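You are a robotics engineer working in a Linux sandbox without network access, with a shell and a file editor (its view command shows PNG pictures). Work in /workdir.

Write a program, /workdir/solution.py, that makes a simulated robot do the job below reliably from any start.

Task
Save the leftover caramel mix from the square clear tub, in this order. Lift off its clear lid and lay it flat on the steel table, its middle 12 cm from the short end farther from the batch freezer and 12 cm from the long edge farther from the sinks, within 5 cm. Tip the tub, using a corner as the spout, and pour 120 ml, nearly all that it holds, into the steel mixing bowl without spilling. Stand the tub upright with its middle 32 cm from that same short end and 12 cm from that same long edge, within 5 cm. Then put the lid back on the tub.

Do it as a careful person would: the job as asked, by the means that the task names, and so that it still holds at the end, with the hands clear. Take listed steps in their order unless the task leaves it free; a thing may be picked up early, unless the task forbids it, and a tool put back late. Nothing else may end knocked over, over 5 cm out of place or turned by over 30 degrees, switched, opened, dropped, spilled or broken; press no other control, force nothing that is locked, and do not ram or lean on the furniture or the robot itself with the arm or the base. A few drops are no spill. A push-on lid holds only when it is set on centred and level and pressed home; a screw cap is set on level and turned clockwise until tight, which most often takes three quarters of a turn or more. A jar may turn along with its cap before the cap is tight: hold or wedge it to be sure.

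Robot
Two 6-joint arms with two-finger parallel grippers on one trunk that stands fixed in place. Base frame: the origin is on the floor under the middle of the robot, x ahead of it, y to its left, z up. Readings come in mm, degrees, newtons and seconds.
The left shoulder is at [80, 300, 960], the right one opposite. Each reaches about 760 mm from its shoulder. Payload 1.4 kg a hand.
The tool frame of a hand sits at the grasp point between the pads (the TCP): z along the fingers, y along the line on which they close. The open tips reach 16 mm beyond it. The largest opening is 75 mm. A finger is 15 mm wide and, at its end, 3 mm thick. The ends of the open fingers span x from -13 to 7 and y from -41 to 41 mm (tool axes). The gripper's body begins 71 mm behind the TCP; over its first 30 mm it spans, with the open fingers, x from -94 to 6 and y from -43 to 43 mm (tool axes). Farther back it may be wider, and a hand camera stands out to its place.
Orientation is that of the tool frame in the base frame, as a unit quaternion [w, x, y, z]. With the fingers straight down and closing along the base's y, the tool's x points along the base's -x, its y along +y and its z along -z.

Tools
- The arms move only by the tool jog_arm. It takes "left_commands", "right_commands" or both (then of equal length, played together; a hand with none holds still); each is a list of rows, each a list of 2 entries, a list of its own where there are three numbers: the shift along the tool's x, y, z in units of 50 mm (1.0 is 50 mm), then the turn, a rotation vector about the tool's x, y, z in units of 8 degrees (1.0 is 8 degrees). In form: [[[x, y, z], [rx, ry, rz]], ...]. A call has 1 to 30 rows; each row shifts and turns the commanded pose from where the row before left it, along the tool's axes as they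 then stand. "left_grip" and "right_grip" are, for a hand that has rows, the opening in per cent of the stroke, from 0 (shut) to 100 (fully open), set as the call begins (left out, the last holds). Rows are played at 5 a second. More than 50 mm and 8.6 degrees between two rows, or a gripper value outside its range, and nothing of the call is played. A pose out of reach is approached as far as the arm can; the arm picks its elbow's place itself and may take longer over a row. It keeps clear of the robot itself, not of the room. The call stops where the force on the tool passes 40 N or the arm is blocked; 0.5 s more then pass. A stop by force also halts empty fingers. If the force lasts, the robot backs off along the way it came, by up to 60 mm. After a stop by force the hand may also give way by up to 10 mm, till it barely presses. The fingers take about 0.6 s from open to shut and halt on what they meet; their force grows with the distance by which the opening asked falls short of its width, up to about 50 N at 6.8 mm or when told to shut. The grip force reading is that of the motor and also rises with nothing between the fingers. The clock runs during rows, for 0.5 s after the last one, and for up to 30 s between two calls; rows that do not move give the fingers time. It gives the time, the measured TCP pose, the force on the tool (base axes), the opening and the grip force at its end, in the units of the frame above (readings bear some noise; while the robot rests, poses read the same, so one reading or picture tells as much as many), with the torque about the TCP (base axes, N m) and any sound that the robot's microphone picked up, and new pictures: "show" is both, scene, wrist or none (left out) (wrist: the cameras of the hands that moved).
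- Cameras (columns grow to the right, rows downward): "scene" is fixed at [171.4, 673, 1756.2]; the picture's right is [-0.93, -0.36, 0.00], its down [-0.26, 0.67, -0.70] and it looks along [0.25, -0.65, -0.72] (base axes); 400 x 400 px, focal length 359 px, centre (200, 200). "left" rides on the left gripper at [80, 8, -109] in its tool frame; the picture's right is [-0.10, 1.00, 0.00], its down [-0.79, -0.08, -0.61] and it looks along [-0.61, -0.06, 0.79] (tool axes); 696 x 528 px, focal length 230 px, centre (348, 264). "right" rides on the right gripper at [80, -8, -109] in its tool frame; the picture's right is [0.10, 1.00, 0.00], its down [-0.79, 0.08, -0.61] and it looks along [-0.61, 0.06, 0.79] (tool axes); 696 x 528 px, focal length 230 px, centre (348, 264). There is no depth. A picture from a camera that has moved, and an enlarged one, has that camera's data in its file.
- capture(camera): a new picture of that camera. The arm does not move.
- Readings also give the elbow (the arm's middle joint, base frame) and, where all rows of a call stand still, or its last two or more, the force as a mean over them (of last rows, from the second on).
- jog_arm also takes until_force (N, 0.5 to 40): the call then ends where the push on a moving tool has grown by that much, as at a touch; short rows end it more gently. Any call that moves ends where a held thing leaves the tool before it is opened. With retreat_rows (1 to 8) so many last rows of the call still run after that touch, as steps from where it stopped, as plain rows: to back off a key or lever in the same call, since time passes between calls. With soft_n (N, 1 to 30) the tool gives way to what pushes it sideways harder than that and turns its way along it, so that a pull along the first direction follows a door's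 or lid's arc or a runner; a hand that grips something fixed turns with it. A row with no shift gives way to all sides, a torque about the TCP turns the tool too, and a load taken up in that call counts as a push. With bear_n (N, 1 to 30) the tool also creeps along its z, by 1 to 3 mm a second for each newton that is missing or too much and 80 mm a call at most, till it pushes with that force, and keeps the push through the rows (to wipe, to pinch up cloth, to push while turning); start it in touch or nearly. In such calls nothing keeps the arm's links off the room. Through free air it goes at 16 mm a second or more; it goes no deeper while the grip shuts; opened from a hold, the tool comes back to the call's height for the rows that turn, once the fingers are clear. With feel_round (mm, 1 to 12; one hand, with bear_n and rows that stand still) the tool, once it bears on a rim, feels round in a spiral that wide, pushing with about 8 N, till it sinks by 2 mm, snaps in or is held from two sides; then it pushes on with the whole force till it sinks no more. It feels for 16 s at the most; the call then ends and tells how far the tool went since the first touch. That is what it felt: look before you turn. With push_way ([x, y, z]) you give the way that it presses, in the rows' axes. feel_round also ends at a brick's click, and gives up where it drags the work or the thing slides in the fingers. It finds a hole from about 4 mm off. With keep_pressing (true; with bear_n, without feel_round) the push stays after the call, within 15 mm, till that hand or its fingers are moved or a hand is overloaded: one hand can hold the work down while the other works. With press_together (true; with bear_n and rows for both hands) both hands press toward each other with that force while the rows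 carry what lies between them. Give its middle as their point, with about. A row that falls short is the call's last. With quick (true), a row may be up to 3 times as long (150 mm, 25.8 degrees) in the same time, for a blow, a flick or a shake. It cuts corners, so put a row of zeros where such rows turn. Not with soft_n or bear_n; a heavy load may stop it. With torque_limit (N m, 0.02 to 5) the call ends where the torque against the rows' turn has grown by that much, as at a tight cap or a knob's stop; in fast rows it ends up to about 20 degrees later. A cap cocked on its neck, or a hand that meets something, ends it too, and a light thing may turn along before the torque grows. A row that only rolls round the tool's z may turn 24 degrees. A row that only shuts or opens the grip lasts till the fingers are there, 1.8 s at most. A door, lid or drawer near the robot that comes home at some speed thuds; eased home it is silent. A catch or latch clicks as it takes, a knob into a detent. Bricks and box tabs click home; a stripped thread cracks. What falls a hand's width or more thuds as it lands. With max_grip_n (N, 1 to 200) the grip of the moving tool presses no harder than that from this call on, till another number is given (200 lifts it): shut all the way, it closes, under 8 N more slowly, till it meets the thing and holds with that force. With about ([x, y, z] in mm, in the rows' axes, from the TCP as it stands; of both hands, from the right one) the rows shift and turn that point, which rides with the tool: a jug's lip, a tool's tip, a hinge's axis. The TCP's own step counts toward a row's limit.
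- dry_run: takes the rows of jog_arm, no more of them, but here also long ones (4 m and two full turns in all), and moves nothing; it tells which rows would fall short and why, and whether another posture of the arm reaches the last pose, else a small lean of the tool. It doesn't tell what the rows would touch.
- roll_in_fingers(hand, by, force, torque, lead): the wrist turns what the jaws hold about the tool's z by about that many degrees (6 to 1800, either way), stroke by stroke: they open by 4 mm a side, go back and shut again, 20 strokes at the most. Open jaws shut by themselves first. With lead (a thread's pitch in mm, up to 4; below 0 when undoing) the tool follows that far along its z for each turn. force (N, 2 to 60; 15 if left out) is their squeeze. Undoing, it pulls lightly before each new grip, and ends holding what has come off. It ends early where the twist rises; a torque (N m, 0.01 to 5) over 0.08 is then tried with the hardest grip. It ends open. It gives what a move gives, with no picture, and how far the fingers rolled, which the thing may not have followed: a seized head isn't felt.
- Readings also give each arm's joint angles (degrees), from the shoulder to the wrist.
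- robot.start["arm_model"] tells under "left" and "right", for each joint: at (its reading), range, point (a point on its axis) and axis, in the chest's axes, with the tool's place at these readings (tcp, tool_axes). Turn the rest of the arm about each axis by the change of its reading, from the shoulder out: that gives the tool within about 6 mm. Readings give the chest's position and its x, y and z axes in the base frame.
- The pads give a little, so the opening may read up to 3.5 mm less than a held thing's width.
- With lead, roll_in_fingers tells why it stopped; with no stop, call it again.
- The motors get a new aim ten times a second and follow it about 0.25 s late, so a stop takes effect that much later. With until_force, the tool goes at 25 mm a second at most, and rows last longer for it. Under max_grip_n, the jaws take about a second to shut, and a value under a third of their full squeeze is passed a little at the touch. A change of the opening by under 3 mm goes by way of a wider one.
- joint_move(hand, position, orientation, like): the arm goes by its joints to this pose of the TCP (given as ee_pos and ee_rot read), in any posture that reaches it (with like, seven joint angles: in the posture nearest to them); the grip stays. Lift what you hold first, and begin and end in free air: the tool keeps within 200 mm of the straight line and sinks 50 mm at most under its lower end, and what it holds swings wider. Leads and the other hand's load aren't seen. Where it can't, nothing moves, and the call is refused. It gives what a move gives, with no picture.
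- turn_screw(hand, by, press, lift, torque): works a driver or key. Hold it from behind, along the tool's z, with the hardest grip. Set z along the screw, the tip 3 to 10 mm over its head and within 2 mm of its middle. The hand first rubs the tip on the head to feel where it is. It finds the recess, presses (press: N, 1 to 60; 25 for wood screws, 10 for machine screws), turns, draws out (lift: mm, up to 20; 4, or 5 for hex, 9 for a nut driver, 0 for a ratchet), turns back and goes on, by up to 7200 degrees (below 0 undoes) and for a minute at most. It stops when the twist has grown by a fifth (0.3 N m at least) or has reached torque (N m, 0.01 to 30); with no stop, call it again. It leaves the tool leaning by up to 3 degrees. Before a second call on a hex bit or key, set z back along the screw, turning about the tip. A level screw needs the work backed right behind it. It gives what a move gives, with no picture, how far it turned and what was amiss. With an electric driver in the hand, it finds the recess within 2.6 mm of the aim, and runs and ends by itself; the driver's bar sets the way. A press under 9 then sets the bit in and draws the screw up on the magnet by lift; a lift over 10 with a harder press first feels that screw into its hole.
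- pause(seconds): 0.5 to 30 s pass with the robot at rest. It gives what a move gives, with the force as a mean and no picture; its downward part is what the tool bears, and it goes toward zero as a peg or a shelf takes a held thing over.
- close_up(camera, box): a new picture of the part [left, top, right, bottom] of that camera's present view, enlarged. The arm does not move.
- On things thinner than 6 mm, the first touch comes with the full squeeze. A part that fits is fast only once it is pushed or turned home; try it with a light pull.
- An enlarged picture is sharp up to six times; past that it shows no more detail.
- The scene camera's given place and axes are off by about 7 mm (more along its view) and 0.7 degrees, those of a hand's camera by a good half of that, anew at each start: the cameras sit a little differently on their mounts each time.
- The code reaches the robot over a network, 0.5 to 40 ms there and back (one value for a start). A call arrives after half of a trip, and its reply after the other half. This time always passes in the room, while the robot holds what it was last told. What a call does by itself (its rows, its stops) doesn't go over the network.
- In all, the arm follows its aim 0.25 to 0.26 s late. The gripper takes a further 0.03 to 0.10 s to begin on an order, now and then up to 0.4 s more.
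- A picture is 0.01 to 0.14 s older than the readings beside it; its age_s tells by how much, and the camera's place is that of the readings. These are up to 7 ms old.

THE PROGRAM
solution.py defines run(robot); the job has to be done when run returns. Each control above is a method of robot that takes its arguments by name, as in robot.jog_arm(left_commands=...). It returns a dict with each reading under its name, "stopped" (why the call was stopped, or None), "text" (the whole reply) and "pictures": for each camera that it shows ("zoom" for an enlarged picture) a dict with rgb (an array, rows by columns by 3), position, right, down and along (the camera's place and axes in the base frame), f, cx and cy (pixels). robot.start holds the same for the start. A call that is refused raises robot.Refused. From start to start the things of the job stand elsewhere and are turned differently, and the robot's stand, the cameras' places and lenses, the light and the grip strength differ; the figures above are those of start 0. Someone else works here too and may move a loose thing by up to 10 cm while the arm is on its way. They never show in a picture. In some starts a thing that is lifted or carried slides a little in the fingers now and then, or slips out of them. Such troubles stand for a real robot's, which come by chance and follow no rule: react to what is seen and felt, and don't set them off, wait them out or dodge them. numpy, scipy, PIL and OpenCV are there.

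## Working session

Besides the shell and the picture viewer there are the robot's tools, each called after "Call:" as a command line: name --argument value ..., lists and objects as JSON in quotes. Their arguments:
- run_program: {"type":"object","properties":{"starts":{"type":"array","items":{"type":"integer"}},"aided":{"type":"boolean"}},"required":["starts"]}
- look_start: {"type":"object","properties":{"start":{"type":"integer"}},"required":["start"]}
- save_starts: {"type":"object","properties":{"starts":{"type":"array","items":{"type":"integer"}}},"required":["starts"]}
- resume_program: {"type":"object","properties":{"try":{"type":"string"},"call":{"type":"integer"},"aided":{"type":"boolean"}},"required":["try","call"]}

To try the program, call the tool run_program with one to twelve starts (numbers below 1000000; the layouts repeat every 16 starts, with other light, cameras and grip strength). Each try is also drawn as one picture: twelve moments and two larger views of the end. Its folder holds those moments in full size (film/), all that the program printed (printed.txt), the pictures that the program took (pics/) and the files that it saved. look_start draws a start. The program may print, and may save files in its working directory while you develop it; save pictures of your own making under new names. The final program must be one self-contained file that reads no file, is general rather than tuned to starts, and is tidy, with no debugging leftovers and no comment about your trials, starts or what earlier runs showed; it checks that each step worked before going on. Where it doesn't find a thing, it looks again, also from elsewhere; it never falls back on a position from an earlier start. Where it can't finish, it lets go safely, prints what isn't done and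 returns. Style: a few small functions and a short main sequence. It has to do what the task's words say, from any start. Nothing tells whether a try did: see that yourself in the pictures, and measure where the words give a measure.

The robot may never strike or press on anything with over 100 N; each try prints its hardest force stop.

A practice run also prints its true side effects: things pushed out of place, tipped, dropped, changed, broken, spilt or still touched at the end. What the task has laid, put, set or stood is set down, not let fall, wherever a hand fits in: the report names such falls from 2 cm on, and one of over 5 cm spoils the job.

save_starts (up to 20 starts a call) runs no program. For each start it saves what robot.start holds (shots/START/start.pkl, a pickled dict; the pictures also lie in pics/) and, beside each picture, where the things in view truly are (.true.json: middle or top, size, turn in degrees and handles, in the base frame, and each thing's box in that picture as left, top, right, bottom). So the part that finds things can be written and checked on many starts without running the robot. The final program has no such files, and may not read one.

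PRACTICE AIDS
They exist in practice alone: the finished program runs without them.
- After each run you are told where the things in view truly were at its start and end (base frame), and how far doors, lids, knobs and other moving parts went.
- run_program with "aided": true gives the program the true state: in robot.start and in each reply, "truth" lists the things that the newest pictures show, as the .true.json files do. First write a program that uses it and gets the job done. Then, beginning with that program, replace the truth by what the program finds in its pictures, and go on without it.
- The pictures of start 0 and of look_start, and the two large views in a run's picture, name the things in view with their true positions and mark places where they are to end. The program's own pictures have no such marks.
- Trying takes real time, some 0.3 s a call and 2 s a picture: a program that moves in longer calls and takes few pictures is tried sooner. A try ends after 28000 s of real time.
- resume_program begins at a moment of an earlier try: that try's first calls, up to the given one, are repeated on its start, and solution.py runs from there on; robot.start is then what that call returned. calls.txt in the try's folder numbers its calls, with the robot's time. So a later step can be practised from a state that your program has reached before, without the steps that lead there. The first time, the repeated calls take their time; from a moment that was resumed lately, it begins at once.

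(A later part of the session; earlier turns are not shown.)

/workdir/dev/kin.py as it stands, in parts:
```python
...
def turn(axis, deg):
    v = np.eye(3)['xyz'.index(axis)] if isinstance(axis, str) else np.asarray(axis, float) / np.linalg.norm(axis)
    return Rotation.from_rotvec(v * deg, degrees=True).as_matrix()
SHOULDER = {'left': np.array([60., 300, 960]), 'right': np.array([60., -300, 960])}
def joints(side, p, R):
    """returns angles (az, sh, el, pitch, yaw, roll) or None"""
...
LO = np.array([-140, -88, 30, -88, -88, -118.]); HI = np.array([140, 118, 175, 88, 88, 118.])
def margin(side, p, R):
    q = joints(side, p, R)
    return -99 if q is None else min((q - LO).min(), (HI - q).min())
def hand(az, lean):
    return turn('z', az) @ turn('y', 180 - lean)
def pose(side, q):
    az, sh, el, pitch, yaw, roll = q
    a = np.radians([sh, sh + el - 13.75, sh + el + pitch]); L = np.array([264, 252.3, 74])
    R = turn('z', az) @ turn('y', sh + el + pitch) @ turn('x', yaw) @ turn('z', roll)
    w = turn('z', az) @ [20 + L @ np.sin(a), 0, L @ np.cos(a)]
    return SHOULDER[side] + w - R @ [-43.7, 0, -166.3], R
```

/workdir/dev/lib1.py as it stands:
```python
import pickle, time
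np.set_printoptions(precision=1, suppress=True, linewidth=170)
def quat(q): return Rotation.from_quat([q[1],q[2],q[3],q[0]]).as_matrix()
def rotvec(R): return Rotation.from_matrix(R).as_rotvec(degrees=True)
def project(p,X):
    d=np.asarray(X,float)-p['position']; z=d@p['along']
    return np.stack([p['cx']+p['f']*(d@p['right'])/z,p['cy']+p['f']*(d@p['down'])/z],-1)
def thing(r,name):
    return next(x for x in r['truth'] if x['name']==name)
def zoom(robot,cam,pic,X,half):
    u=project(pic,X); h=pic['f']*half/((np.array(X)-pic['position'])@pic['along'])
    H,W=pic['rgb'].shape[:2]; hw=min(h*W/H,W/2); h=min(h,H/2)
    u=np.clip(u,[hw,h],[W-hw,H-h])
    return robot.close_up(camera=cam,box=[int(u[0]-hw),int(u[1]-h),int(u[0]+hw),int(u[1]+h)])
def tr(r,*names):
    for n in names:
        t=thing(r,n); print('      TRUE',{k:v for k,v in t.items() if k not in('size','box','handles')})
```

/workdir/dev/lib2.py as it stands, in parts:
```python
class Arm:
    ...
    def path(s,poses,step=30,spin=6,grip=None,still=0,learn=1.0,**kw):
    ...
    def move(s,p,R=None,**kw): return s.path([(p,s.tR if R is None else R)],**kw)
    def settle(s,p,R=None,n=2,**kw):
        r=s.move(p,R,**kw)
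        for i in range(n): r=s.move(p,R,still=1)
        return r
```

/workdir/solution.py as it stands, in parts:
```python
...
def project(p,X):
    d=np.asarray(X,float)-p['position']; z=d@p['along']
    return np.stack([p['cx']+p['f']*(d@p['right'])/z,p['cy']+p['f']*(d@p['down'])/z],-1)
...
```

View /workdir/pics/a.png

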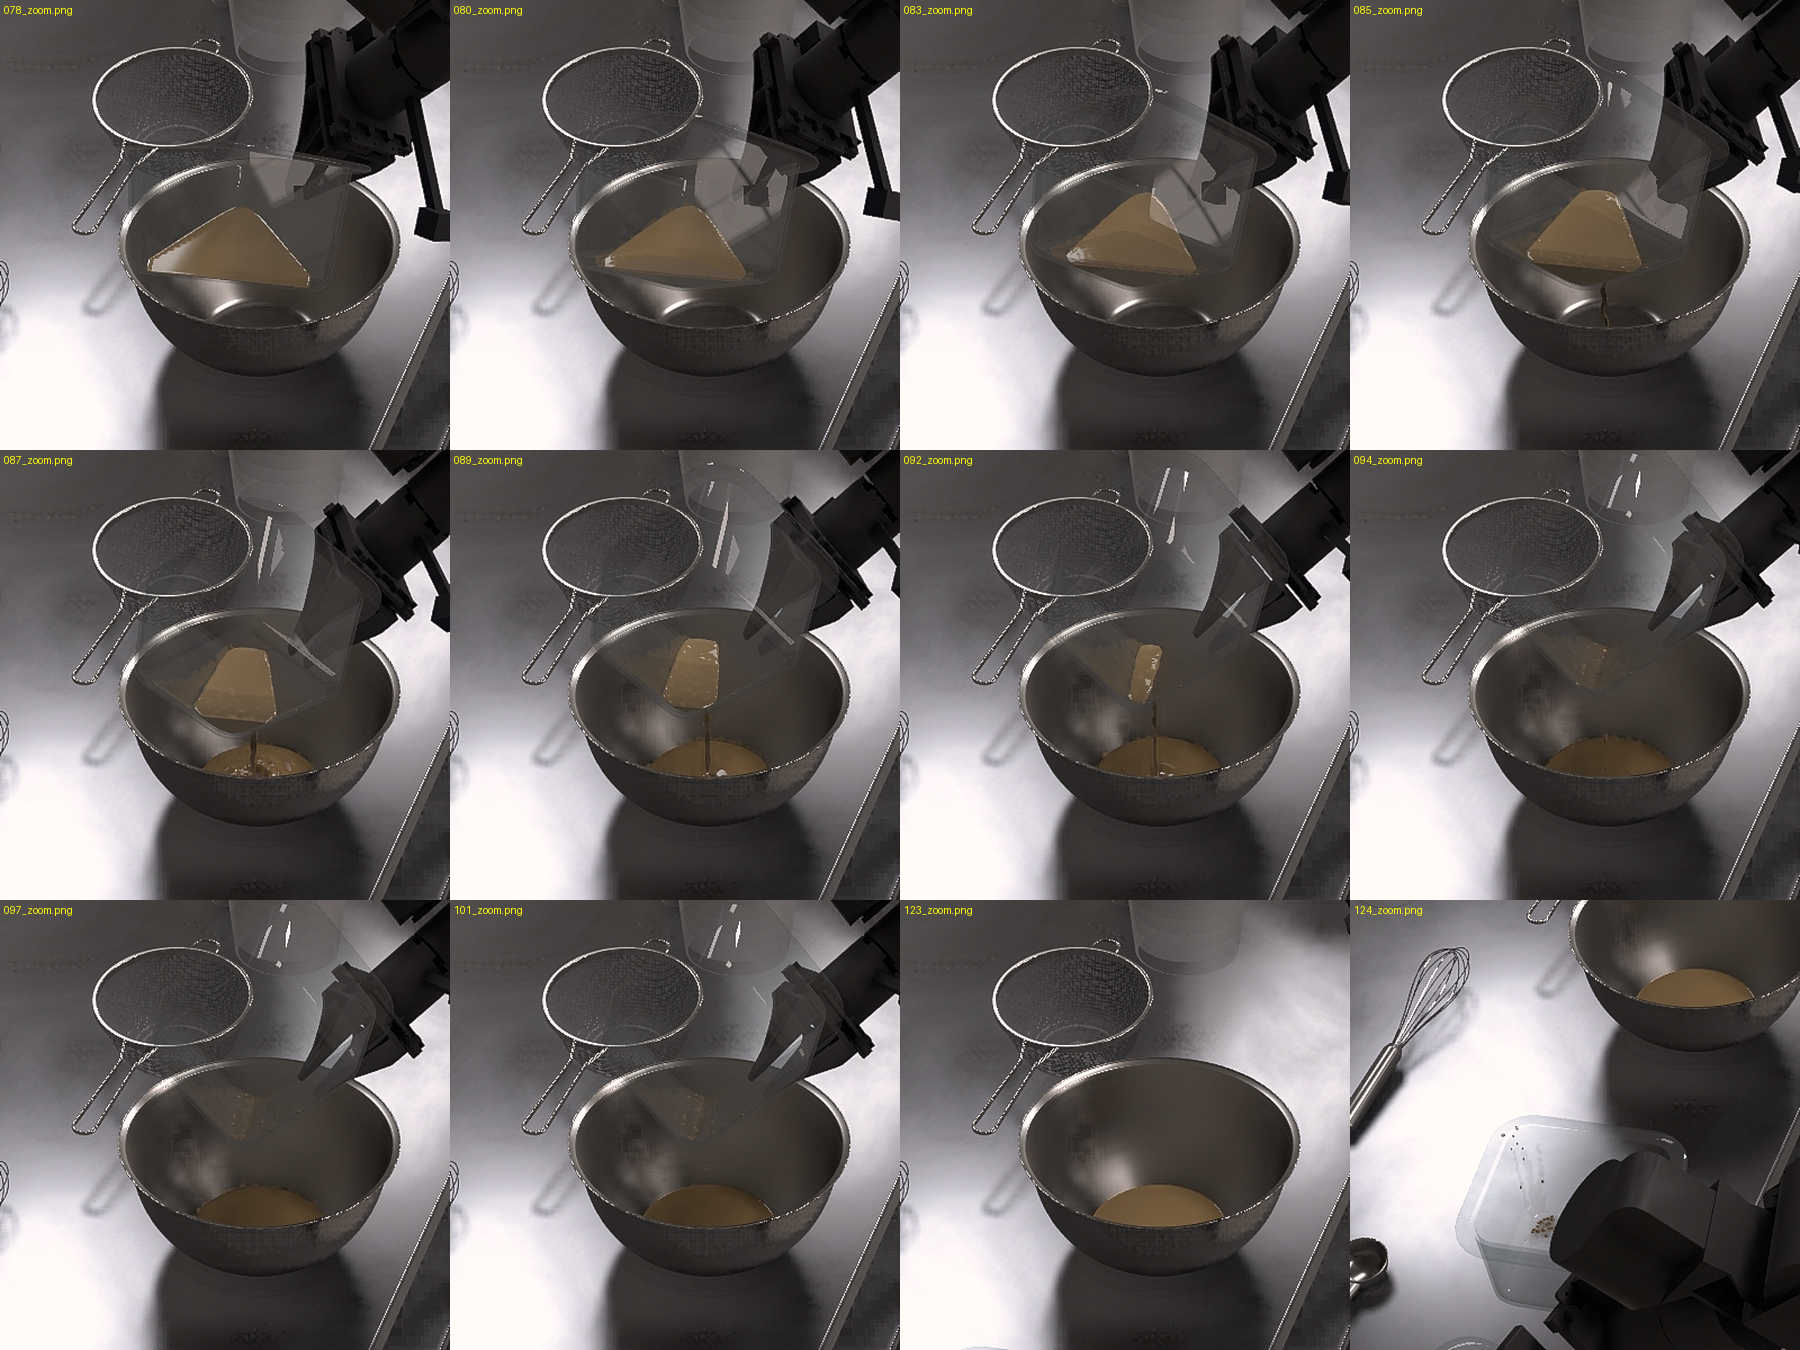

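View /workdir/pics/b.png

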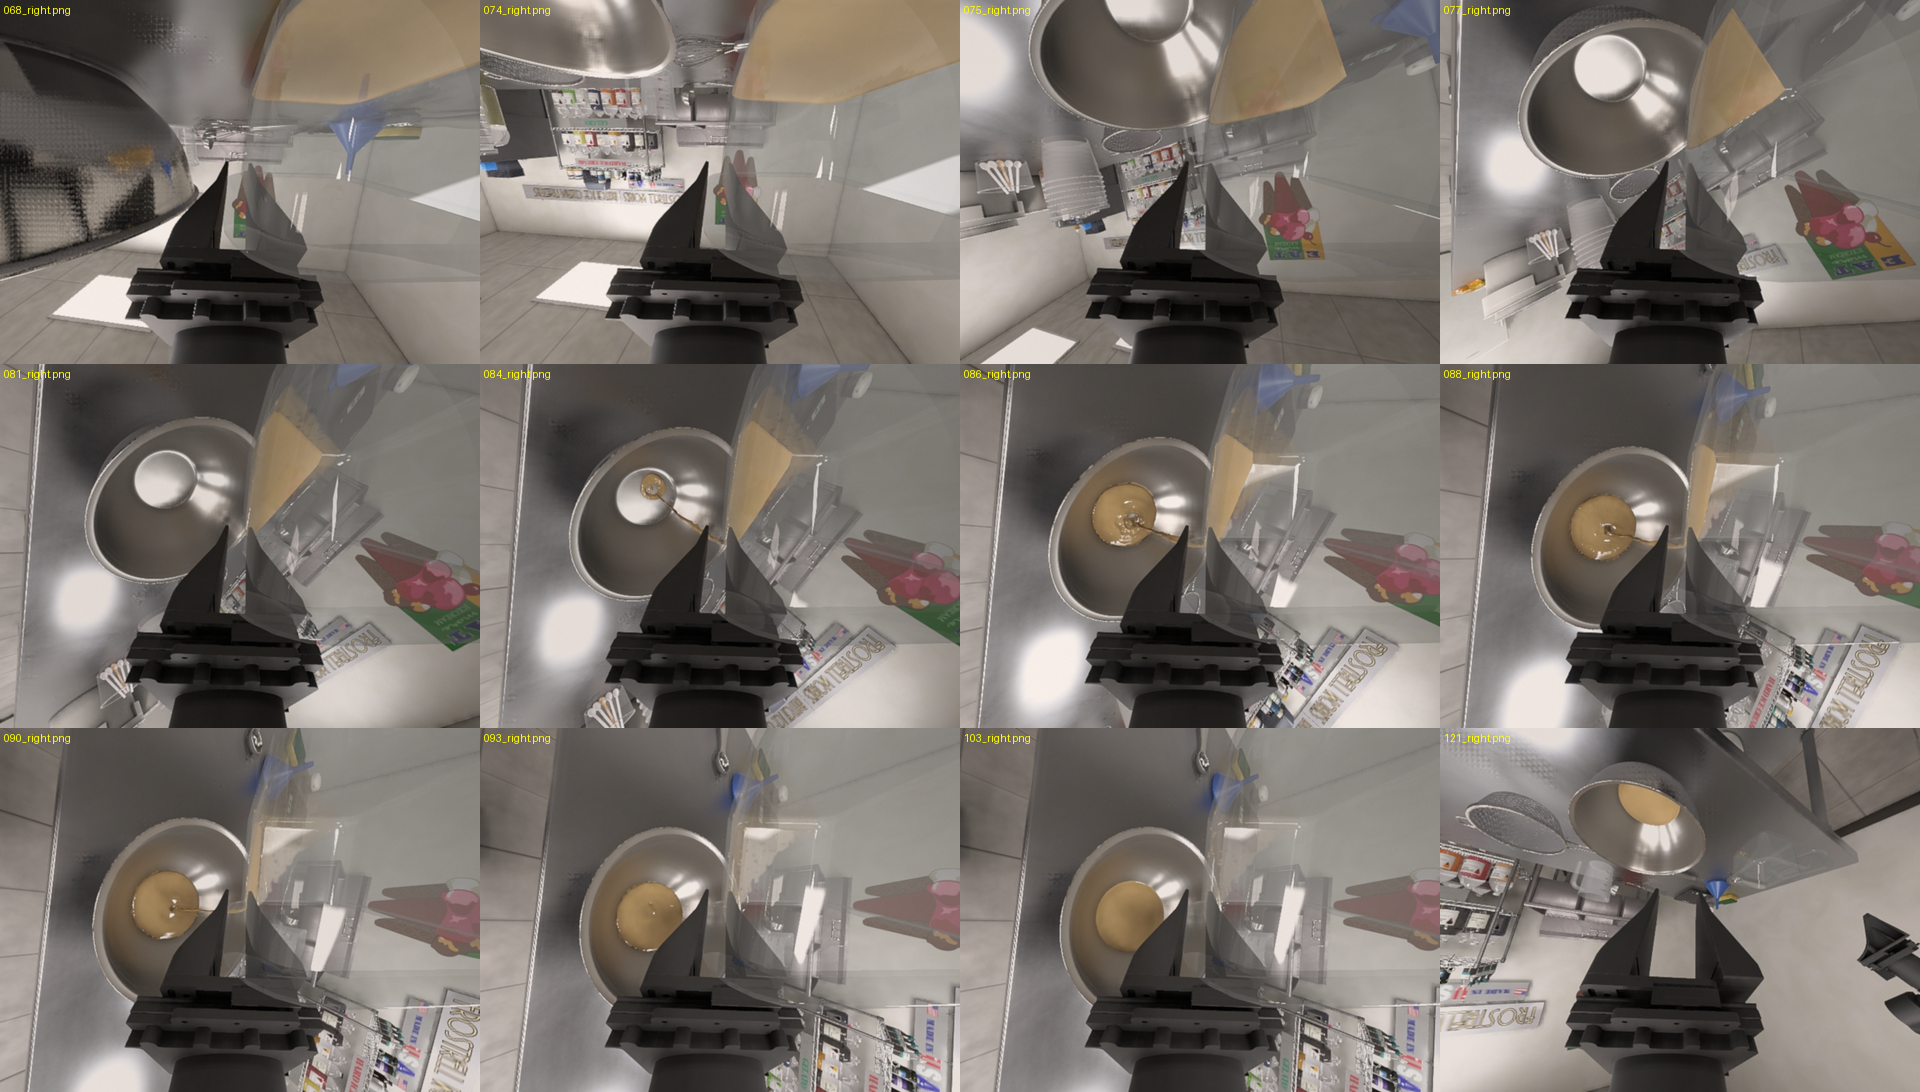

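```bash
cd /workdir; tail -4 runs/006_start0/calls.txt; cat dev/kin.py dev/lib1.py dev/lib2.py > solution.py; cat >> solution.py <<'EOF'
import builtins
def st(r,tag):
    l=thing(r,'pan lid'); t=thing(r,'clear tub')
    d=turn('z',-t['yaw'])@(np.array(l['centre'])-t['centre'])
    print('>>',tag,'rel',d,'dyaw',l['yaw']-t['yaw'],'tilt',l['tilt'],l['foot_top_z'],'tub',t['centre'],t['yaw'],t['tilt'])
    return l,t
def run(robot):
    r=robot.capture(camera='scene'); sc=r['pictures']['scene']
    A=Arm(robot,'left'); lean=45
    def pick(first=False):
        l=thing(robot.capture(camera='scene'),'pan lid'); h=np.array(l['handles'][0]); R=hand(l['yaw'],lean)
        A.settle(h+[0,0,30],R,grip=60,n=1)
        A.move(h+[0,0,-2],R,step=8,learn=0)
        A.move(A.tp,grip=0,still=4,learn=0)
        A.move(A.tp+[0,0,25],step=8)
    def place(off,dyaw=0,wiggle=False):
        for k in range(2):
            r=robot.capture(camera='scene'); l=thing(r,'pan lid'); t=thing(r,'clear tub')
            want=np.array(t['centre'])+turn('z',t['yaw'])@[off[0],off[1],0]+[0,0,56+12]
            A.move(A.p+want-l['centre'],turn('z',t['yaw']+dyaw-l['yaw'])@A.tR,still=1)
        st(robot.capture(camera='scene'),f'hover {off} {dyaw}')
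        A.move(A.tp-[0,0,20],step=5,learn=0)
        st(robot.capture(camera='scene'),'  down')
        if wiggle:
            c=A.tp.copy(); A.path([(c+[r*np.cos(a),r*np.sin(a),0],A.tR) for a,r in zip(np.arange(0,14,0.7),np.r_[np.linspace(4,14,10),np.linspace(14,4,10)])]+[(c,A.tR)],learn=0)
            st(robot.capture(camera='scene'),'  wiggled')
        A.move(A.tp,grip=60,still=3,learn=0)
        A.move(A.tp+[0,0,40],step=10)
        st(robot.capture(camera='scene'),'  released')
    A.move([450,300,1050],hand(-9,lean))
    pick()
    A.move([500,300,1050]); A.move([500,108,1050])
    for off,dy,w in [((0,0),0,0),((0,4),0,0),((7,0),0,0),((0,-10),0,0),((0,0),5,0),((-6,6),0,1),((5,8),3,1)]:
        place(off,dy,w); pick()
EOF
```

```text
100 110.4 s jog_arm
101 113.5 s jog_arm
102 113.6 s close_up
103 113.6 s close_up
```

Call:
resume_program --try "runs/006_start0" --call 101 --aided true

```text
start 0: the program ran to its end; ended at 227 s after 126 calls; force stops 0; side effects: gastro tub lid is still touched; picture: runs/007_start0/film.png
truly, at the start (base frame, mm): pan lid middle [514.0, 12.0, 996.0], turned -8.0 degrees; prep table front edge top [504.0, -135.0, 890.0], turned -90.0 degrees; clear tub middle [514.0, 12.0, 940.0], turned -9.0 degrees; steel mixing bowl middle [530.0, -240.0, 952.0], turned -90.0 degrees; ice cream scoop middle [675.0, 260.0, 903.0], turned -86.0 degrees
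truly, at the end (base frame, mm): pan lid middle [518.0, 117.0, 1011.0], turned 15.0 degrees; prep table front edge top [504.0, -135.0, 890.0], turned -90.0 degrees; clear tub middle [510.0, 106.0, 940.0], turned 11.0 degrees; steel mixing bowl middle [530.0, -240.0, 952.0], turned -90.0 degrees; ice cream scoop middle [675.0, 260.0, 903.0], turned -86.0 degrees; funnel middle [800.0, 180.0, 952.0], turned -90.0 degrees; whisk middle [800.0, -80.0, 917.0], turned -87.0 degrees
7.5  111.  1001.9] err [ 1.6 -0.4  7.8] rot [-0.5 -0.9 -0.3] lag [ 0.3 -0.5  1.  -1.4 -0.4  0.4] gap 45.0 
l to [ 507.5  111.  1041.9] err [ 1.9 -0.1 10.3] rot [-1.1 -2.  -0.5] lag [ 0.3  0.5 -0.3  0.2 -0.6  0.2] gap 45.0 
>>   released rel [ 0.8 -1.2 56. ] dyaw 0.0 tilt 0 [987.0, 1005.0] tub [507.0, 111.0, 940.0] 10.0 0
l to [ 508.  110. 1033.] err [0.5 1.1 9.3] rot [-0.2 -0.9  0.7] lag [ 0.3  0.8  0.9 -0.7  0.   0.6] gap 45.0 
l to [ 508.  110. 1033.] err [-1.7  1.9 -3.6] rot [0.7 0.4 0.1] lag [ 0.3  0.8  0.3 -0.8  0.5  0.5] gap 45.0 
l to [ 508.  110. 1001.] err [ 8.1 -2.9  7.6] rot [-0.6 -1.6 -0.1] lag [0.2 0.3 1.9 0.1 0.6 0.1] gap 45.0 
l to [ 508.  110. 1001.] err [ 8.6 -2.1  7.4] rot [-0.4 -2.1 -0.1] lag [ 0.2  0.6  1.1  1.   0.9 -0.1] gap 16.9 
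l to [ 508.  110. 1026.] err [-1.6  1.6 -9.3] rot [ 0.6  1.1 -0.4] lag [ 0.2  0.5 -0.9 -0.3  0.2  0.1] gap 16.9 
l to [ 518.9  117.3 1020.7] err [-2.  -4.   0.9] rot [-0.6  0.3 -0.8] lag [ 0.5  0.7 -0.8 -0.5 -0.7 -0. ] gap 16.9 
l to [ 519.4  119.  1020.6] err [ 0.5 -0.3 -0.5] rot [-0.2  0.2  0.1] lag [ 0.4  0.4 -0.4 -0.8 -0.8  0.2] gap 16.9 
>> hover (5, 8) 3 rel [ 5.5  8.2 67. ] dyaw 4.0 tilt 2 [994.0, 1021.0] tub [509.0, 107.0, 940.0] 10.0 0
l to [ 519.4  119.  1000.6] err [ 8.  -0.7 11.4] rot [-0.3 -2.4  0.7] lag [0.4 0.3 1.1 0.  0.3 0.2] gap 16.9 
>>   down rel [14.2  5.6 59. ] dyaw 5.0 tilt 0 [990.0, 1009.0] tub [509.0, 107.0, 940.0] 10.0 0
l to [ 519.4  119.  1000.6] err [ 9.7 -0.5 11.7] rot [-0.4 -2.6  0.6] lag [0.3 0.3 1.1 0.4 0.2 0. ] gap 16.9 
>>   wiggled rel [15.7  7.1 60. ] dyaw 4.0 tilt 0 [990.0, 1009.0] tub [510.0, 106.0, 940.0] 11.0 0
l to [ 519.4  119.  1000.6] err [ 9.9 -1.1 12.1] rot [-0.4 -2.9  0.4] lag [ 0.3  0.4  0.8  0.9  0.2 -0.2] gap 44.9 
l to [ 519.4  119.  1040.6] err [2.7 2.3 5.6] rot [ 0.2 -1.3  0.6] lag [ 0.3  0.7 -0.3 -0.2  0.1  0.1] gap 44.9 
>>   released rel [15.8  8.1 59. ] dyaw 4.0 tilt 1 [987.0, 1011.0] tub [510.0, 106.0, 940.0] 11.0 0
l to [ 523.  117. 1036.] err [ 0.1  1.  -1.3] rot [0.1 0.2 0.1] lag [ 0.2  0.7 -0.5 -0.2  0.1  0.1] gap 44.9 
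l to [ 523.  117. 1036.] err [1.  1.  1.2] rot [0.  0.1 0.2] lag [ 0.1  0.4  0.3 -0.7  0.2  0.2] gap 44.9 
l to [ 523.  117. 1004.] err [ 5.1 -2.4  8.4] rot [-0.7 -1.7  0.1] lag [0.1 0.5 1.2 0.1 0.4 0.1] gap 44.9 
l to [ 523.  117. 1004.] err [ 5.  -2.4  7.9] rot [-0.8 -1.7  0. ] lag [0.1 0.6 1.  0.3 0.3 0.1] gap 17.2 
l to [ 523.  117. 1029.] err [-1.4  0.6 -4.4] rot [ 0.1  0.3 -0. ] lag [ 0.1  0.6 -0.9 -0.1  0.1  0.2] gap 17.2
```

```bash
cd /workdir; grep ">>" runs/007_start0/printed.txt
```

```text
>> hover (0, 0) 0 rel [-0.2 -1.  67. ] dyaw 1.0 tilt 2 [995.0, 1019.0] tub [504.0, 108.0, 940.0] 11.0 0
>>   down rel [ 0.4 -3.1 58. ] dyaw 0.0 tilt 1 [987.0, 1008.0] tub [507.0, 108.0, 940.0] 11.0 0
>>   released rel [ 0.8 -1.2 56. ] dyaw 0.0 tilt 0 [987.0, 1005.0] tub [507.0, 108.0, 940.0] 11.0 0
>> hover (0, 4) 0 rel [-1.4  3.3 67. ] dyaw 0.0 tilt 3 [993.0, 1021.0] tub [507.0, 106.0, 940.0] 11.0 0
>>   down rel [ 9.  -0.7 59. ] dyaw 1.0 tilt 0 [989.0, 1009.0] tub [507.0, 106.0, 940.0] 11.0 0
>>   released rel [ 9.2  0.2 58. ] dyaw 1.0 tilt 1 [987.0, 1009.0] tub [507.0, 106.0, 940.0] 11.0 0
>> hover (7, 0) 0 rel [ 5.7 -2.  63. ] dyaw 0.0 tilt 1 [993.0, 1013.0] tub [509.0, 105.0, 940.0] 10.0 0
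>>   down rel [ 7.5 -3.4 59. ] dyaw 0.0 tilt 2 [987.0, 1012.0] tub [509.0, 105.0, 940.0] 10.0 0
>>   released rel [ 7.5 -3.4 59. ] dyaw 0.0 tilt 1 [987.0, 1011.0] tub [509.0, 105.0, 940.0] 10.0 0
>> hover (0, -10) 0 rel [  0.1 -11.2  60. ] dyaw 0.0 tilt 1 [988.0, 1012.0] tub [509.0, 105.0, 940.0] 10.0 0
>>   down rel [  0.7 -13.3  58. ] dyaw 0.0 tilt 2 [987.0, 1010.0] tub [509.0, 106.0, 940.0] 10.0 0
>>   released rel [  0.7 -13.3  58. ] dyaw 0.0 tilt 1 [987.0, 1009.0] tub [509.0, 106.0, 940.0] 10.0 0
>> hover (0, 0) 5 rel [ 0.8 -1.2 68. ] dyaw 6.0 tilt 2 [995.0, 1022.0] tub [512.0, 104.0, 940.0] 11.0 0
>>   down rel [ 7.4  1.6 60. ] dyaw 7.0 tilt 1 [989.0, 1011.0] tub [512.0, 104.0, 940.0] 11.0 0
>>   released rel [ 8.4  1.4 59. ] dyaw 7.0 tilt 0 [990.0, 1008.0] tub [512.0, 104.0, 940.0] 11.0 0
>> hover (-6, 6) 0 rel [-6.1  5.3 67. ] dyaw 0.0 tilt 1 [996.0, 1018.0] tub [512.0, 104.0, 940.0] 11.0 0
>>   down rel [-4.1  4.9 60. ] dyaw -1.0 tilt 1 [989.0, 1012.0] tub [512.0, 104.0, 940.0] 11.0 0
>>   wiggled rel [ 0.8 -1.2 56. ] dyaw 0.0 tilt 0 [987.0, 1005.0] tub [507.0, 111.0, 940.0] 10.0 0
>>   released rel [ 0.8 -1.2 56. ] dyaw 0.0 tilt 0 [987.0, 1005.0] tub [507.0, 111.0, 940.0] 10.0 0
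>> hover (5, 8) 3 rel [ 5.5  8.2 67. ] dyaw 4.0 tilt 2 [994.0, 1021.0] tub [509.0, 107.0, 940.0] 10.0 0
>>   down rel [14.2  5.6 59. ] dyaw 5.0 tilt 0 [990.0, 1009.0] tub [509.0, 107.0, 940.0] 10.0 0
>>   wiggled rel [15.7  7.1 60. ] dyaw 4.0 tilt 0 [990.0, 1009.0] tub [510.0, 106.0, 940.0] 11.0 0
>>   released rel [15.8  8.1 59. ] dyaw 4.0 tilt 1 [987.0, 1011.0] tub [510.0, 106.0, 940.0] 11.0 0
```

```bash
cd /workdir; cat > dev/arm.py <<'EOF'
def rotvec(R):
    return Rotation.from_matrix(R).as_rotvec(degrees=True)

def spin(w):
    return Rotation.from_rotvec(w, degrees=True).as_matrix()

def between(a, b, step, turn_step):
    (p0, R0), (p1, R1) = a, b
    w = rotvec(R0.T @ R1)
    n = int(np.ceil(max(np.linalg.norm(p1 - p0) / step, np.linalg.norm(w) / turn_step, 1e-6)))
    return [(p0 + (p1 - p0) * k / n, R0 @ spin(w * k / n)) for k in range(1, n + 1)]

class Trouble(Exception):
    pass

class Arm:
    def __init__(self, robot, side):
        self.robot, self.side = robot, side
        self.read(robot.start)
        self.aim = self.cmd = (self.p, self.R)
        self.lag = np.zeros(6)

    def read(self, reply):
        w, x, y, z = reply[self.side + '_ee_rot']
        self.p = np.array(reply[self.side + '_ee_pos'], float)
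        self.R = Rotation.from_quat([x, y, z, w]).as_matrix()
        self.gap = reply[self.side + '_finger_gap']

    def follow(self, poses, step=30, turn_step=6, learn=1.0, grip=None, rest=0, **kw):
        way, last = [], self.aim
        for goal in poses:
            goal = (np.array(goal[0], float), goal[1])
            way += between(last, goal, step, turn_step)
            last = goal
        if any(margin(self.side, *w) < -2 for w in way):
            raise Trouble(f'the {self.side} hand cannot reach {last[0].round()}')
        rows, cmd = [], self.cmd
        for w in way:
            q = np.clip(joints(self.side, *w) + self.lag, LO + [0, 1, -8, 1, 1, 1], HI - 1)
            for p, R in between(cmd, pose(self.side, q), 48, 8):
                rows.append([(cmd[1].T @ (p - cmd[0]) / 50).tolist(), (rotvec(cmd[1].T @ R) / 8).tolist()])
                cmd = (p, R)
        rows += [[[0, 0, 0], [0, 0, 0]]] * rest
        if grip is not None:
            kw[self.side + '_grip'] = grip / 0.75
        for i in range(0, len(rows), 30):
            reply = self.robot.jog_arm(**{self.side + '_commands': rows[i:i + 30]}, **kw)
            self.read(reply)
            if reply['stopped'] or 'out of reach' in reply['text']:
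                print(reply['text'])
                self.aim = self.cmd = (self.p, self.R)
                raise Trouble(f'the {self.side} arm was stopped')
        self.aim, self.cmd = last, cmd
        self.lag += learn * (joints(self.side, *cmd) - joints(self.side, self.p, self.R) - self.lag)
        print('  ', self.side[0], 'to', last[0], 'err', self.p - last[0], 'rot', rotvec(self.R @ last[1].T), 'lag', self.lag, 'gap', self.gap)
        return reply

    def move(self, p, R=None, **kw):
        return self.follow([(p, self.aim[1] if R is None else R)], **kw)

    def shift(self, d, **kw):
        return self.move(self.aim[0] + d, **kw)

    def grip(self, mm):
        return self.follow([], grip=mm, rest=4, learn=0)

    def swing(self, p, R, **kw):
        q0, q1 = joints(self.side, *self.aim), joints(self.side, np.array(p, float), R)
        return self.follow([pose(self.side, q0 + (q1 - q0) * k / 4) for k in range(1, 5)], **kw)
EOF
cat > dev/collect.py <<'EOF'
import pickle
np.set_printoptions(precision=1, suppress=True, linewidth=170)
def project(p,X):
    d=np.asarray(X,float)-p['position']; z=d@p['along']
    return np.stack([p['cx']+p['f']*(d@p['right'])/z,p['cy']+p['f']*(d@p['down'])/z],-1)
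def zoom(robot,cam,pic,X,half):
    u=project(pic,X); h=pic['f']*half/((np.array(X)-pic['position'])@pic['along'])
    H,W=pic['rgb'].shape[:2]; h=min(h,H/2); hw=h*W/H
    u=np.clip(u,[hw,h],[W-hw,H-h])
    return robot.close_up(camera=cam,box=[int(u[0]-hw),int(u[1]-h),int(u[0]+hw),int(u[1]+h)])
DATA=[]; KNOWN={}
def truth(r):
    for t in r['truth']: KNOWN[t['name']]=t
    return dict(KNOWN)
def rec(tag,r,cam,arms):
    DATA.append(dict(tag=tag,pic=r['pictures'][cam],truth=truth(r),arms={a.side:(a.p,a.R,a.gap) for a in arms}))
def show(tag):
    print(tag,' | '.join(f"{n} {KNOWN[n]['centre']} y{KNOWN[n]['yaw']} t{KNOWN[n]['tilt']}" for n in ('pan lid','clear tub','steel mixing bowl')))
def view_pose(side,target,dist=330):
    d=target-SHOULDER[side]; az=np.degrees(np.arctan2(d[1],d[0]))
    for down in range(55,15,-5):
        R=hand(az,90-down-9)
        cam=target-turn('z',az)@turn('y',down)@[dist,0,0]
        p=cam-R@[80,0,-109]
        if margin(side,p,R)>6: return p,R
PARK={'left':pose('left',[10,-35,125,65,0,0]),'right':pose('right',[-10,-35,125,65,0,0])}
corn=np.array([[sx*a,sy*b,z] for sx in(-1,1) for sy in (-1,1) for a,b,z in((60,57,0),(80,77,100))])
def pour_pose(b,psi,th,rel,half):
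    T=turn('z',psi)@turn('y',th)@turn('z',45)
    S=np.array([half[0]-14,14-half[1],100.])
    low=((corn-S)@T.T)[:,2].min()
    o=np.array([b[0],b[1],1045-low])-turn('z',psi)@[15,0,0]-T@S
    return o+T@rel[0],T@rel[1]
def run(robot):
    try: job(robot)
    except Trouble as e: print('TROUBLE',e)
    pickle.dump(DATA,open('data.pkl','wb'))
def job(robot):
    truth(robot.start); sc=robot.start['pictures']['scene']
    L,A=Arm(robot,'left'),Arm(robot,'right'); arms=(L,A)
    e=KNOWN['prep table front edge']['top']; corner=np.array([e[0]-124,e[1]+555,890])
    C=lambda n: np.array(KNOWN[n]['centre'])
    def hlook(arm,tag,X=None,half=130):
        r=robot.capture(camera=arm.side); rec(tag+'_h',r,arm.side,arms)
        if X is not None: rec(tag+'_hz',zoom(robot,arm.side,r['pictures'][arm.side],X,half),'zoom',arms)
        show(tag)
    def slook(tag,X,half=150): rec(tag+'_sz',zoom(robot,'scene',sc,X,half),'zoom',arms)
    for a in arms:
        a.move([a.p[0],a.p[1],1020]); a.swing(*PARK[a.side])
    rec('park_s',robot.capture(camera='scene'),'scene',arms)
    slook('wide',np.array([520,0,950]),330); slook('tub0',C('clear tub')+[0,0,10]); slook('corner',corner+[100,-100,0],250); slook('bowl',C('steel mixing bowl'),200)
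    hlook(L,'parkL'); hlook(A,'parkR')
    def pick_lid(tag):
        L.swing(*view_pose('left',C('pan lid')-[0,0,35 if C('pan lid')[2]>950 else 0]),grip=65); hlook(L,tag+'view',C('pan lid')-[0,0,30])
        for k in range(2):
            h=C('pan lid')+[0,0,7]; y=KNOWN['pan lid']['yaw']
            opts=[(lean+1.2*abs(sk),a+sk,lean) for a in (y-360,y-180,y,y+180,y+360) if abs(a)<120 for sk in range(-35,36,5) for lean in range(45,69,2) if min(margin('left',h+[0,0,dz],hand(a+sk,lean)) for dz in(0,50))>4]
            _,az,lean=min(opts); R=hand(az,lean); print('lid grasp',az,lean,y)
            if k==0:
                L.move(h+[0,0,50]-turn('z',az)@[50,0,0],R); hlook(L,tag+'near')
        L.move(h+[0,0,45],R); L.move(h+[0,0,25],step=8); hlook(L,tag+'over')
        L.move(h-[0,0,5],step=8,learn=0); L.grip(0); hlook(L,tag+'grip')
        L.shift([0,0,25],step=8); L.shift([0,0,25],step=10); hlook(L,tag+'lift'); slook(tag+'lift',C('pan lid'))
        return az,lean
    def put_lid(g,az,tag):
        lean=np.degrees(np.arccos(-L.aim[1][2,2]))
        for k in range(2):
            truth(robot.capture(camera='scene'))
            dy=(az-KNOWN['pan lid']['yaw']+90)%180-90; T=turn('z',dy); p=g+T@(L.p-C('pan lid'))
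            if k==0: L.move([p[0],p[1],1055],T@L.aim[1]); hlook(L,tag+'carry')
        L.move(p+[0,0,45],T@L.aim[1]); L.move(p+[0,0,20],step=8); hlook(L,tag+'hover'); slook(tag+'hover',g)
        L.move(p-[0,0,3],step=6,learn=0); hlook(L,tag+'down')
    pick_lid('lid0')
    put_lid(corner+[112,-120,9],0,'lidT')
    L.grip(50); L.shift([0,0,60],step=12); L.swing(*PARK['left'])
    A.swing(*view_pose('right',C('steel mixing bowl'),400),grip=42); hlook(A,'bowlview')
    A.swing(*view_pose('right',C('clear tub'))); hlook(A,'tub1view',C('clear tub')); slook('tub1',C('clear tub'))
    G=corner+[120,-320,0]
    def tub_grasp(arm,s):
        c=C('clear tub')-[0,0,50]; y=KNOWN['clear tub']['yaw']; opts=[]
        for k in range(-4,5):
            half=(88,81) if k%2==0 else (81,88); az=y+90*k
            if abs(az)>90: continue
            for lean in (52,56,60,64,67):
                rel=(np.array([half[0]-78,s*(half[1]-8),84.]),hand(0,lean)); T=turn('z',az)
                m=min(margin(arm.side,c+T@rel[0]+[0,0,dz],T@rel[1]) for dz in(0,120))
                pl=max(margin(arm.side,G+turn('z',a)@rel[0]+[0,0,40],turn('z',a)@rel[1]) for a in range(-40,60,10))
                po=max(min(margin(arm.side,*pour_pose(C('steel mixing bowl'),psi,th,rel,half)) for th in (20,45,75,98)) for psi in range(-110,-50,10)) if s<0 else 99
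                opts.append((min(m,po,12)+0.05*min(pl,12)-0.01*lean,az,lean,rel,half,m,pl,po))
        o=max(opts,key=lambda o:o[0]); print('tub grasp',o[1:3],o[5:]); T=turn('z',o[1])
        return c+T@o[3][0],T@o[3][1],o[3],o[4]
    def pick_tub(arm,s,tag):
        p,R,rel,half=tub_grasp(arm,s)
        arm.move(p+[0,0,90]-R[:,2]*[60,60,0],R,grip=42); hlook(arm,tag+'near')
        p,R,rel,half=tub_grasp(arm,s)
        arm.move(p+[0,0,85],R); arm.move(p+[0,0,55],step=10); hlook(arm,tag+'over')
        arm.move(p+[0,0,8],step=10); arm.move(p,step=10,learn=0); hlook(arm,tag+'in')
        arm.grip(0); hlook(arm,tag+'grip')
        for dz in (20,40,70,100): arm.move(p+[0,0,dz],step=10)
        hlook(arm,tag+'lift'); arm.move(p+[0,0,145])
        return rel,half
    def stand(arm,rel,half,tag):
        for back in range(0,150,10):
            d=(SHOULDER[arm.side]-G)*[1,1,0]; g=G+d/np.linalg.norm(d)*back; opts=[]
            for a in range(-60,70,5):
                T=turn('z',a); m=min(margin(arm.side,g+T@rel[0]+[0,0,dz],T@rel[1]) for dz in(0,70))
                bar=a if half[0]>half[1] else a-90; bar=(bar+90)%180-90
                if m>4: opts.append((abs(bar+10),a))
            if opts: break
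        T=turn('z',min(opts)[1]); p=g+T@rel[0]; print('stand',back,min(opts))
        way=p+[0,0,145]-(T@[1,0,0])*0
        for b in range(0,200,10):
            way=p+[0,0,145]-T@[b,0,0]
            if margin(arm.side,way,T@rel[1])>4: break
        arm.move(way,T@rel[1]); arm.move(p+[0,0,60]); arm.move(p+[0,0,30],step=10); hlook(arm,tag+'hover')
        arm.move(p-[0,0,18],step=6,learn=0); hlook(arm,tag+'down'); arm.grip(42)
        arm.aim=(arm.p,arm.R); arm.lag=joints(arm.side,*arm.cmd)-joints(arm.side,arm.p,arm.R)
        arm.shift([0,0,30],step=8); arm.shift([0,0,35],step=10); hlook(arm,tag+'free'); arm.shift([0,0,50]-T@[80,0,0])
        return back
    rel,half=pick_tub(A,-1,'tub1')
    psi=max(range(-110,-50,5),key=lambda psi:min(margin('right',*pour_pose(C('steel mixing bowl'),psi,th,rel,half)) for th in (0,20,45,75,98)))
    P=lambda th: pour_pose(C('steel mixing bowl'),psi,th,rel,half)
    A.follow([P(10),P(25),P(40)],step=20,turn_step=4); hlook(A,'pour40')
    A.follow([P(45),P(50)],step=20,turn_step=3); hlook(A,'pour50')
    for th in (62,74,86,96): A.follow([P(th-6),P(th)],step=10,turn_step=1.5); hlook(A,f'pour{th}')
    robot.pause(seconds=3); hlook(A,'poured')
    A.follow([P(70),P(45),P(20),P(10)],step=20,turn_step=5)
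    back=stand(A,rel,half,'tub2')
    A.swing(*view_pose('right',C('clear tub'))); hlook(A,'tub2viewR',C('clear tub')); A.swing(*PARK['right'])
    slook('tub2',C('clear tub')); slook('lid2',C('pan lid')); slook('wide2',corner+[120,-220,40],300)
    L.swing(*view_pose('left',C('clear tub'))); hlook(L,'tub2viewL',C('clear tub'))
    if back>15:
        stand(L,*pick_tub(L,1,'tub3'),'tub4')
    pick_lid('lid2')
    L.move([L.aim[0][0],L.aim[0][1],1055]); hlook(L,'lid2up')
    put_lid(C('clear tub')+[0,0,56],KNOWN['clear tub']['yaw'],'lidF')
    L.grip(25); L.shift([0,0,-4],learn=0); c=L.aim[0]
    L.follow([(c+[r*np.cos(a),r*np.sin(a),0],L.aim[1]) for a,r in zip(np.arange(0,14,0.7),np.r_[np.linspace(8,18,10),np.linspace(18,8,10)])]+[(c,L.aim[1])],learn=0); hlook(L,'jiggled')
    L.grip(50); L.shift([0,0,50],step=12)
    L.swing(*view_pose('left',C('clear tub')+[0,0,20])); hlook(L,'endview',C('clear tub')+[0,0,20])
    L.swing(*PARK['left']); slook('end',C('clear tub')+[0,0,10])
EOF
cat dev/kin.py dev/arm.py dev/collect.py > solution.py
```

```text
(no output)
```

Call:
run_program --starts '[0,8]' --aided true

```text
start 0: the program ran to its end; ended at 74 s after 76 calls; force stops 0; side effects: gastro tub is still touched; gastro tub doesn't lie flat; picture: runs/008_start0/film.png
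truly, at the start (base frame, mm): pan lid middle [514.0, 12.0, 996.0], turned -8.0 degrees; prep table front edge top [504.0, -135.0, 890.0], turned -90.0 degrees; clear tub middle [514.0, 12.0, 940.0], turned -9.0 degrees; steel mixing bowl middle [530.0, -240.0, 952.0], turned -90.0 degrees; ice cream scoop middle [675.0, 260.0, 903.0], turned -86.0 degrees
truly, at the end (base frame, mm): pan lid middle [496.0, 299.0, 899.0], turned -1.0 degrees; prep table front edge top [504.0, -135.0, 890.0], turned -90.0 degrees; clear tub middle [481.0, -115.0, 1094.0], turned -27.0 degrees; steel mixing bowl middle [530.0, -240.0, 952.0], turned -90.0 degrees; whisk middle [800.0, -80.0, 917.0], turned -87.0 degrees; sieve middle [735.0, -440.0, 936.0], turned 90.0 degrees
[ -9.7  -6.7 -13.3] rot [-2.6  3.5  0.6] lag [ 0.  -1.2 -2.  -3.7  0.4  0.7] gap 16.7
   r to [ 511.5  -62.7 1044. ] err [-0.6 -1.  -5.1] rot [-0.6  0.5  0.6] lag [ 0.1 -1.1 -3.2 -2.9  0.7  1.6] gap 16.7
   r to [ 511.5  -62.7 1074. ] err [-2.8 -2.4  6.1] rot [ 0.1 -0.2 -0. ] lag [ 0.1 -0.4 -2.9 -3.7  0.7  1.6] gap 16.7
tub1lift pan lid [496.0, 299.0, 899.0] y-1.0 t0 | clear tub [512.0, 9.0, 1045.0] y-9.0 t3 | steel mixing bowl [530.0, -240.0, 952.0] y-90.0 t0
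   r to [ 511.5  -62.7 1119. ] err [-0.6  0.5  0.2] rot [ 0.3 -0.4  0.1] lag [ 0.1  0.7 -5.1 -2.1  0.7  1.6] gap 16.7
   r to [ 467.5 -198.  1124.8] err [ 7.5 -6.7  1.9] rot [-2.7  0.  -1.3] lag [-0.1 -1.9 -0.5 -4.5 -2.3  1.9] gap 16.7
pour40 pan lid [496.0, 299.0, 899.0] y-1.0 t0 | clear tub [500.0, -128.0, 1133.0] y-24.0 t35 | steel mixing bowl [530.0, -240.0, 952.0] y-90.0 t0
   r to [ 468.3 -201.  1117.4] err [ 1.5 -2.8 -3.4] rot [-0.9 -0.  -0.6] lag [-0.1 -1.8 -1.1 -4.  -3.4  1.8] gap 16.7
pour50 pan lid [496.0, 299.0, 899.0] y-1.0 t0 | clear tub [494.0, -129.0, 1134.0] y-18.0 t46 | steel mixing bowl [530.0, -240.0, 952.0] y-90.0 t0
   r to [ 469.7 -206.1 1105.7] err [ 1.8 -1.5  2.7] rot [-0.7 -1.1 -0.3] lag [-0.1 -1.4 -1.1 -3.4 -4.1  1.9] gap 16.7
pour62 pan lid [496.0, 299.0, 899.0] y-1.0 t0 | clear tub [494.0, -138.0, 1142.0] y-10.0 t57 | steel mixing bowl [530.0, -240.0, 952.0] y-90.0 t0
   r to [ 471.4 -212.5 1091.3] err [ 2.3 -1.6  5.2] rot [-0.8 -1.2 -0.7] lag [-0.2 -0.8 -0.6 -2.8 -5.1  1.4] gap 16.6
pour74 pan lid [496.0, 299.0, 899.0] y-1.0 t0 | clear tub [496.0, -152.0, 1142.0] y-1.0 t68 | steel mixing bowl [530.0, -240.0, 952.0] y-90.0 t0
   r to [ 473.4 -220.1 1096.1] err [ 3.  -0.3  2.7] rot [ 0.2 -1.5  0.1] lag [-0.1 -0.7 -0.7 -1.4 -4.6  1.3] gap 16.6
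pour86 pan lid [496.0, 299.0, 899.0] y-1.0 t0 | clear tub [497.0, -168.0, 1156.0] y11.0 t81 | steel mixing bowl [530.0, -240.0, 952.0] y-90.0 t0
   r to [ 475.3 -227.1 1098.7] err [ 1.3 -0.3  3.4] rot [-0.2 -0.7 -0.2] lag [-0.1 -0.5 -0.2 -1.1 -4.7  1. ] gap 16.6
pour96 pan lid [496.0, 299.0, 899.0] y-1.0 t0 | clear tub [499.0, -183.0, 1165.0] y20.0 t91 | steel mixing bowl [530.0, -240.0, 952.0] y-90.0 t0
poured pan lid [496.0, 299.0, 899.0] y-1.0 t0 | clear tub [499.0, -184.0, 1165.0] y20.0 t91 | steel mixing bowl [530.0, -240.0, 952.0] y-90.0 t0
   r to [ 467.1 -196.6 1131.9] err [ -8.5   6.7 -13.4] rot [2.7 4.3 2.2] lag [ 0.5 -0.8 -1.  -3.   0.2  1.1] gap 16.6
stand 0 (0, -10)
TROUBLE the right hand cannot reach [ 310.   59. 1119.]

start 8: the program ran to its end; ended at 0 s after 0 calls; force stops 0; side effects: none; picture: runs/008_start8/film.png
truly, at the start (base frame, mm): pan lid middle [614.0, 4.0, 996.0], turned 91.0 degrees; prep table front edge top [604.0, -135.0, 890.0], turned -90.0 degrees; clear tub middle [614.0, 4.0, 940.0], turned 91.0 degrees; steel mixing bowl middle [595.0, -320.0, 952.0], turned -87.0 degrees; ice cream scoop middle [775.0, 260.0, 903.0], turned -86.0 degrees
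truly, at the end (base frame, mm): pan lid middle [614.0, 4.0, 996.0], turned 91.0 degrees; prep table front edge top [604.0, -135.0, 890.0], turned -90.0 degrees; clear tub middle [614.0, 4.0, 940.0], turned 91.0 degrees; steel mixing bowl middle [595.0, -320.0, 952.0], turned -87.0 degrees; ice cream scoop middle [775.0, 260.0, 903.0], turned -86.0 degrees
TROUBLE the left hand cannot reach [ 394.  301. 1020.]
```

```bash
cd /workdir; python3 - <<'EOF'
s=open('dev/collect.py').read()
s=s.replace("a.move([a.p[0],a.p[1],1020]); a.swing(*PARK[a.side])","a.move([a.p[0]-15,a.p[1],max(a.p[2],970)]); a.swing(*PARK[a.side])")
s=s.replace("if m>4: opts.append((abs(bar+10),a))","hi=max(margin(arm.side,g+T@rel[0]+[0,0,145]-T@[b,0,0],T@rel[1]) for b in (0,30,60))\n                if m>4 and hi>4: opts.append((abs(bar+10)-2*min(m,20),a))")
open('dev/collect.py','w').write(s)
EOF
cat dev/kin.py dev/arm.py dev/collect.py > solution.py; cd dev; python3 -c "
from kin import *
print(pose('left',[10,-35,125,65,0,0]))"
```

```text
(array([232.92726128, 330.49174186, 999.97011106]), array([[-0.89253894, -0.17364818,  0.41619774],
       [-0.1573787 ,  0.98480775,  0.07338689],
       [-0.42261826,  0.        , -0.90630779]]))
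```

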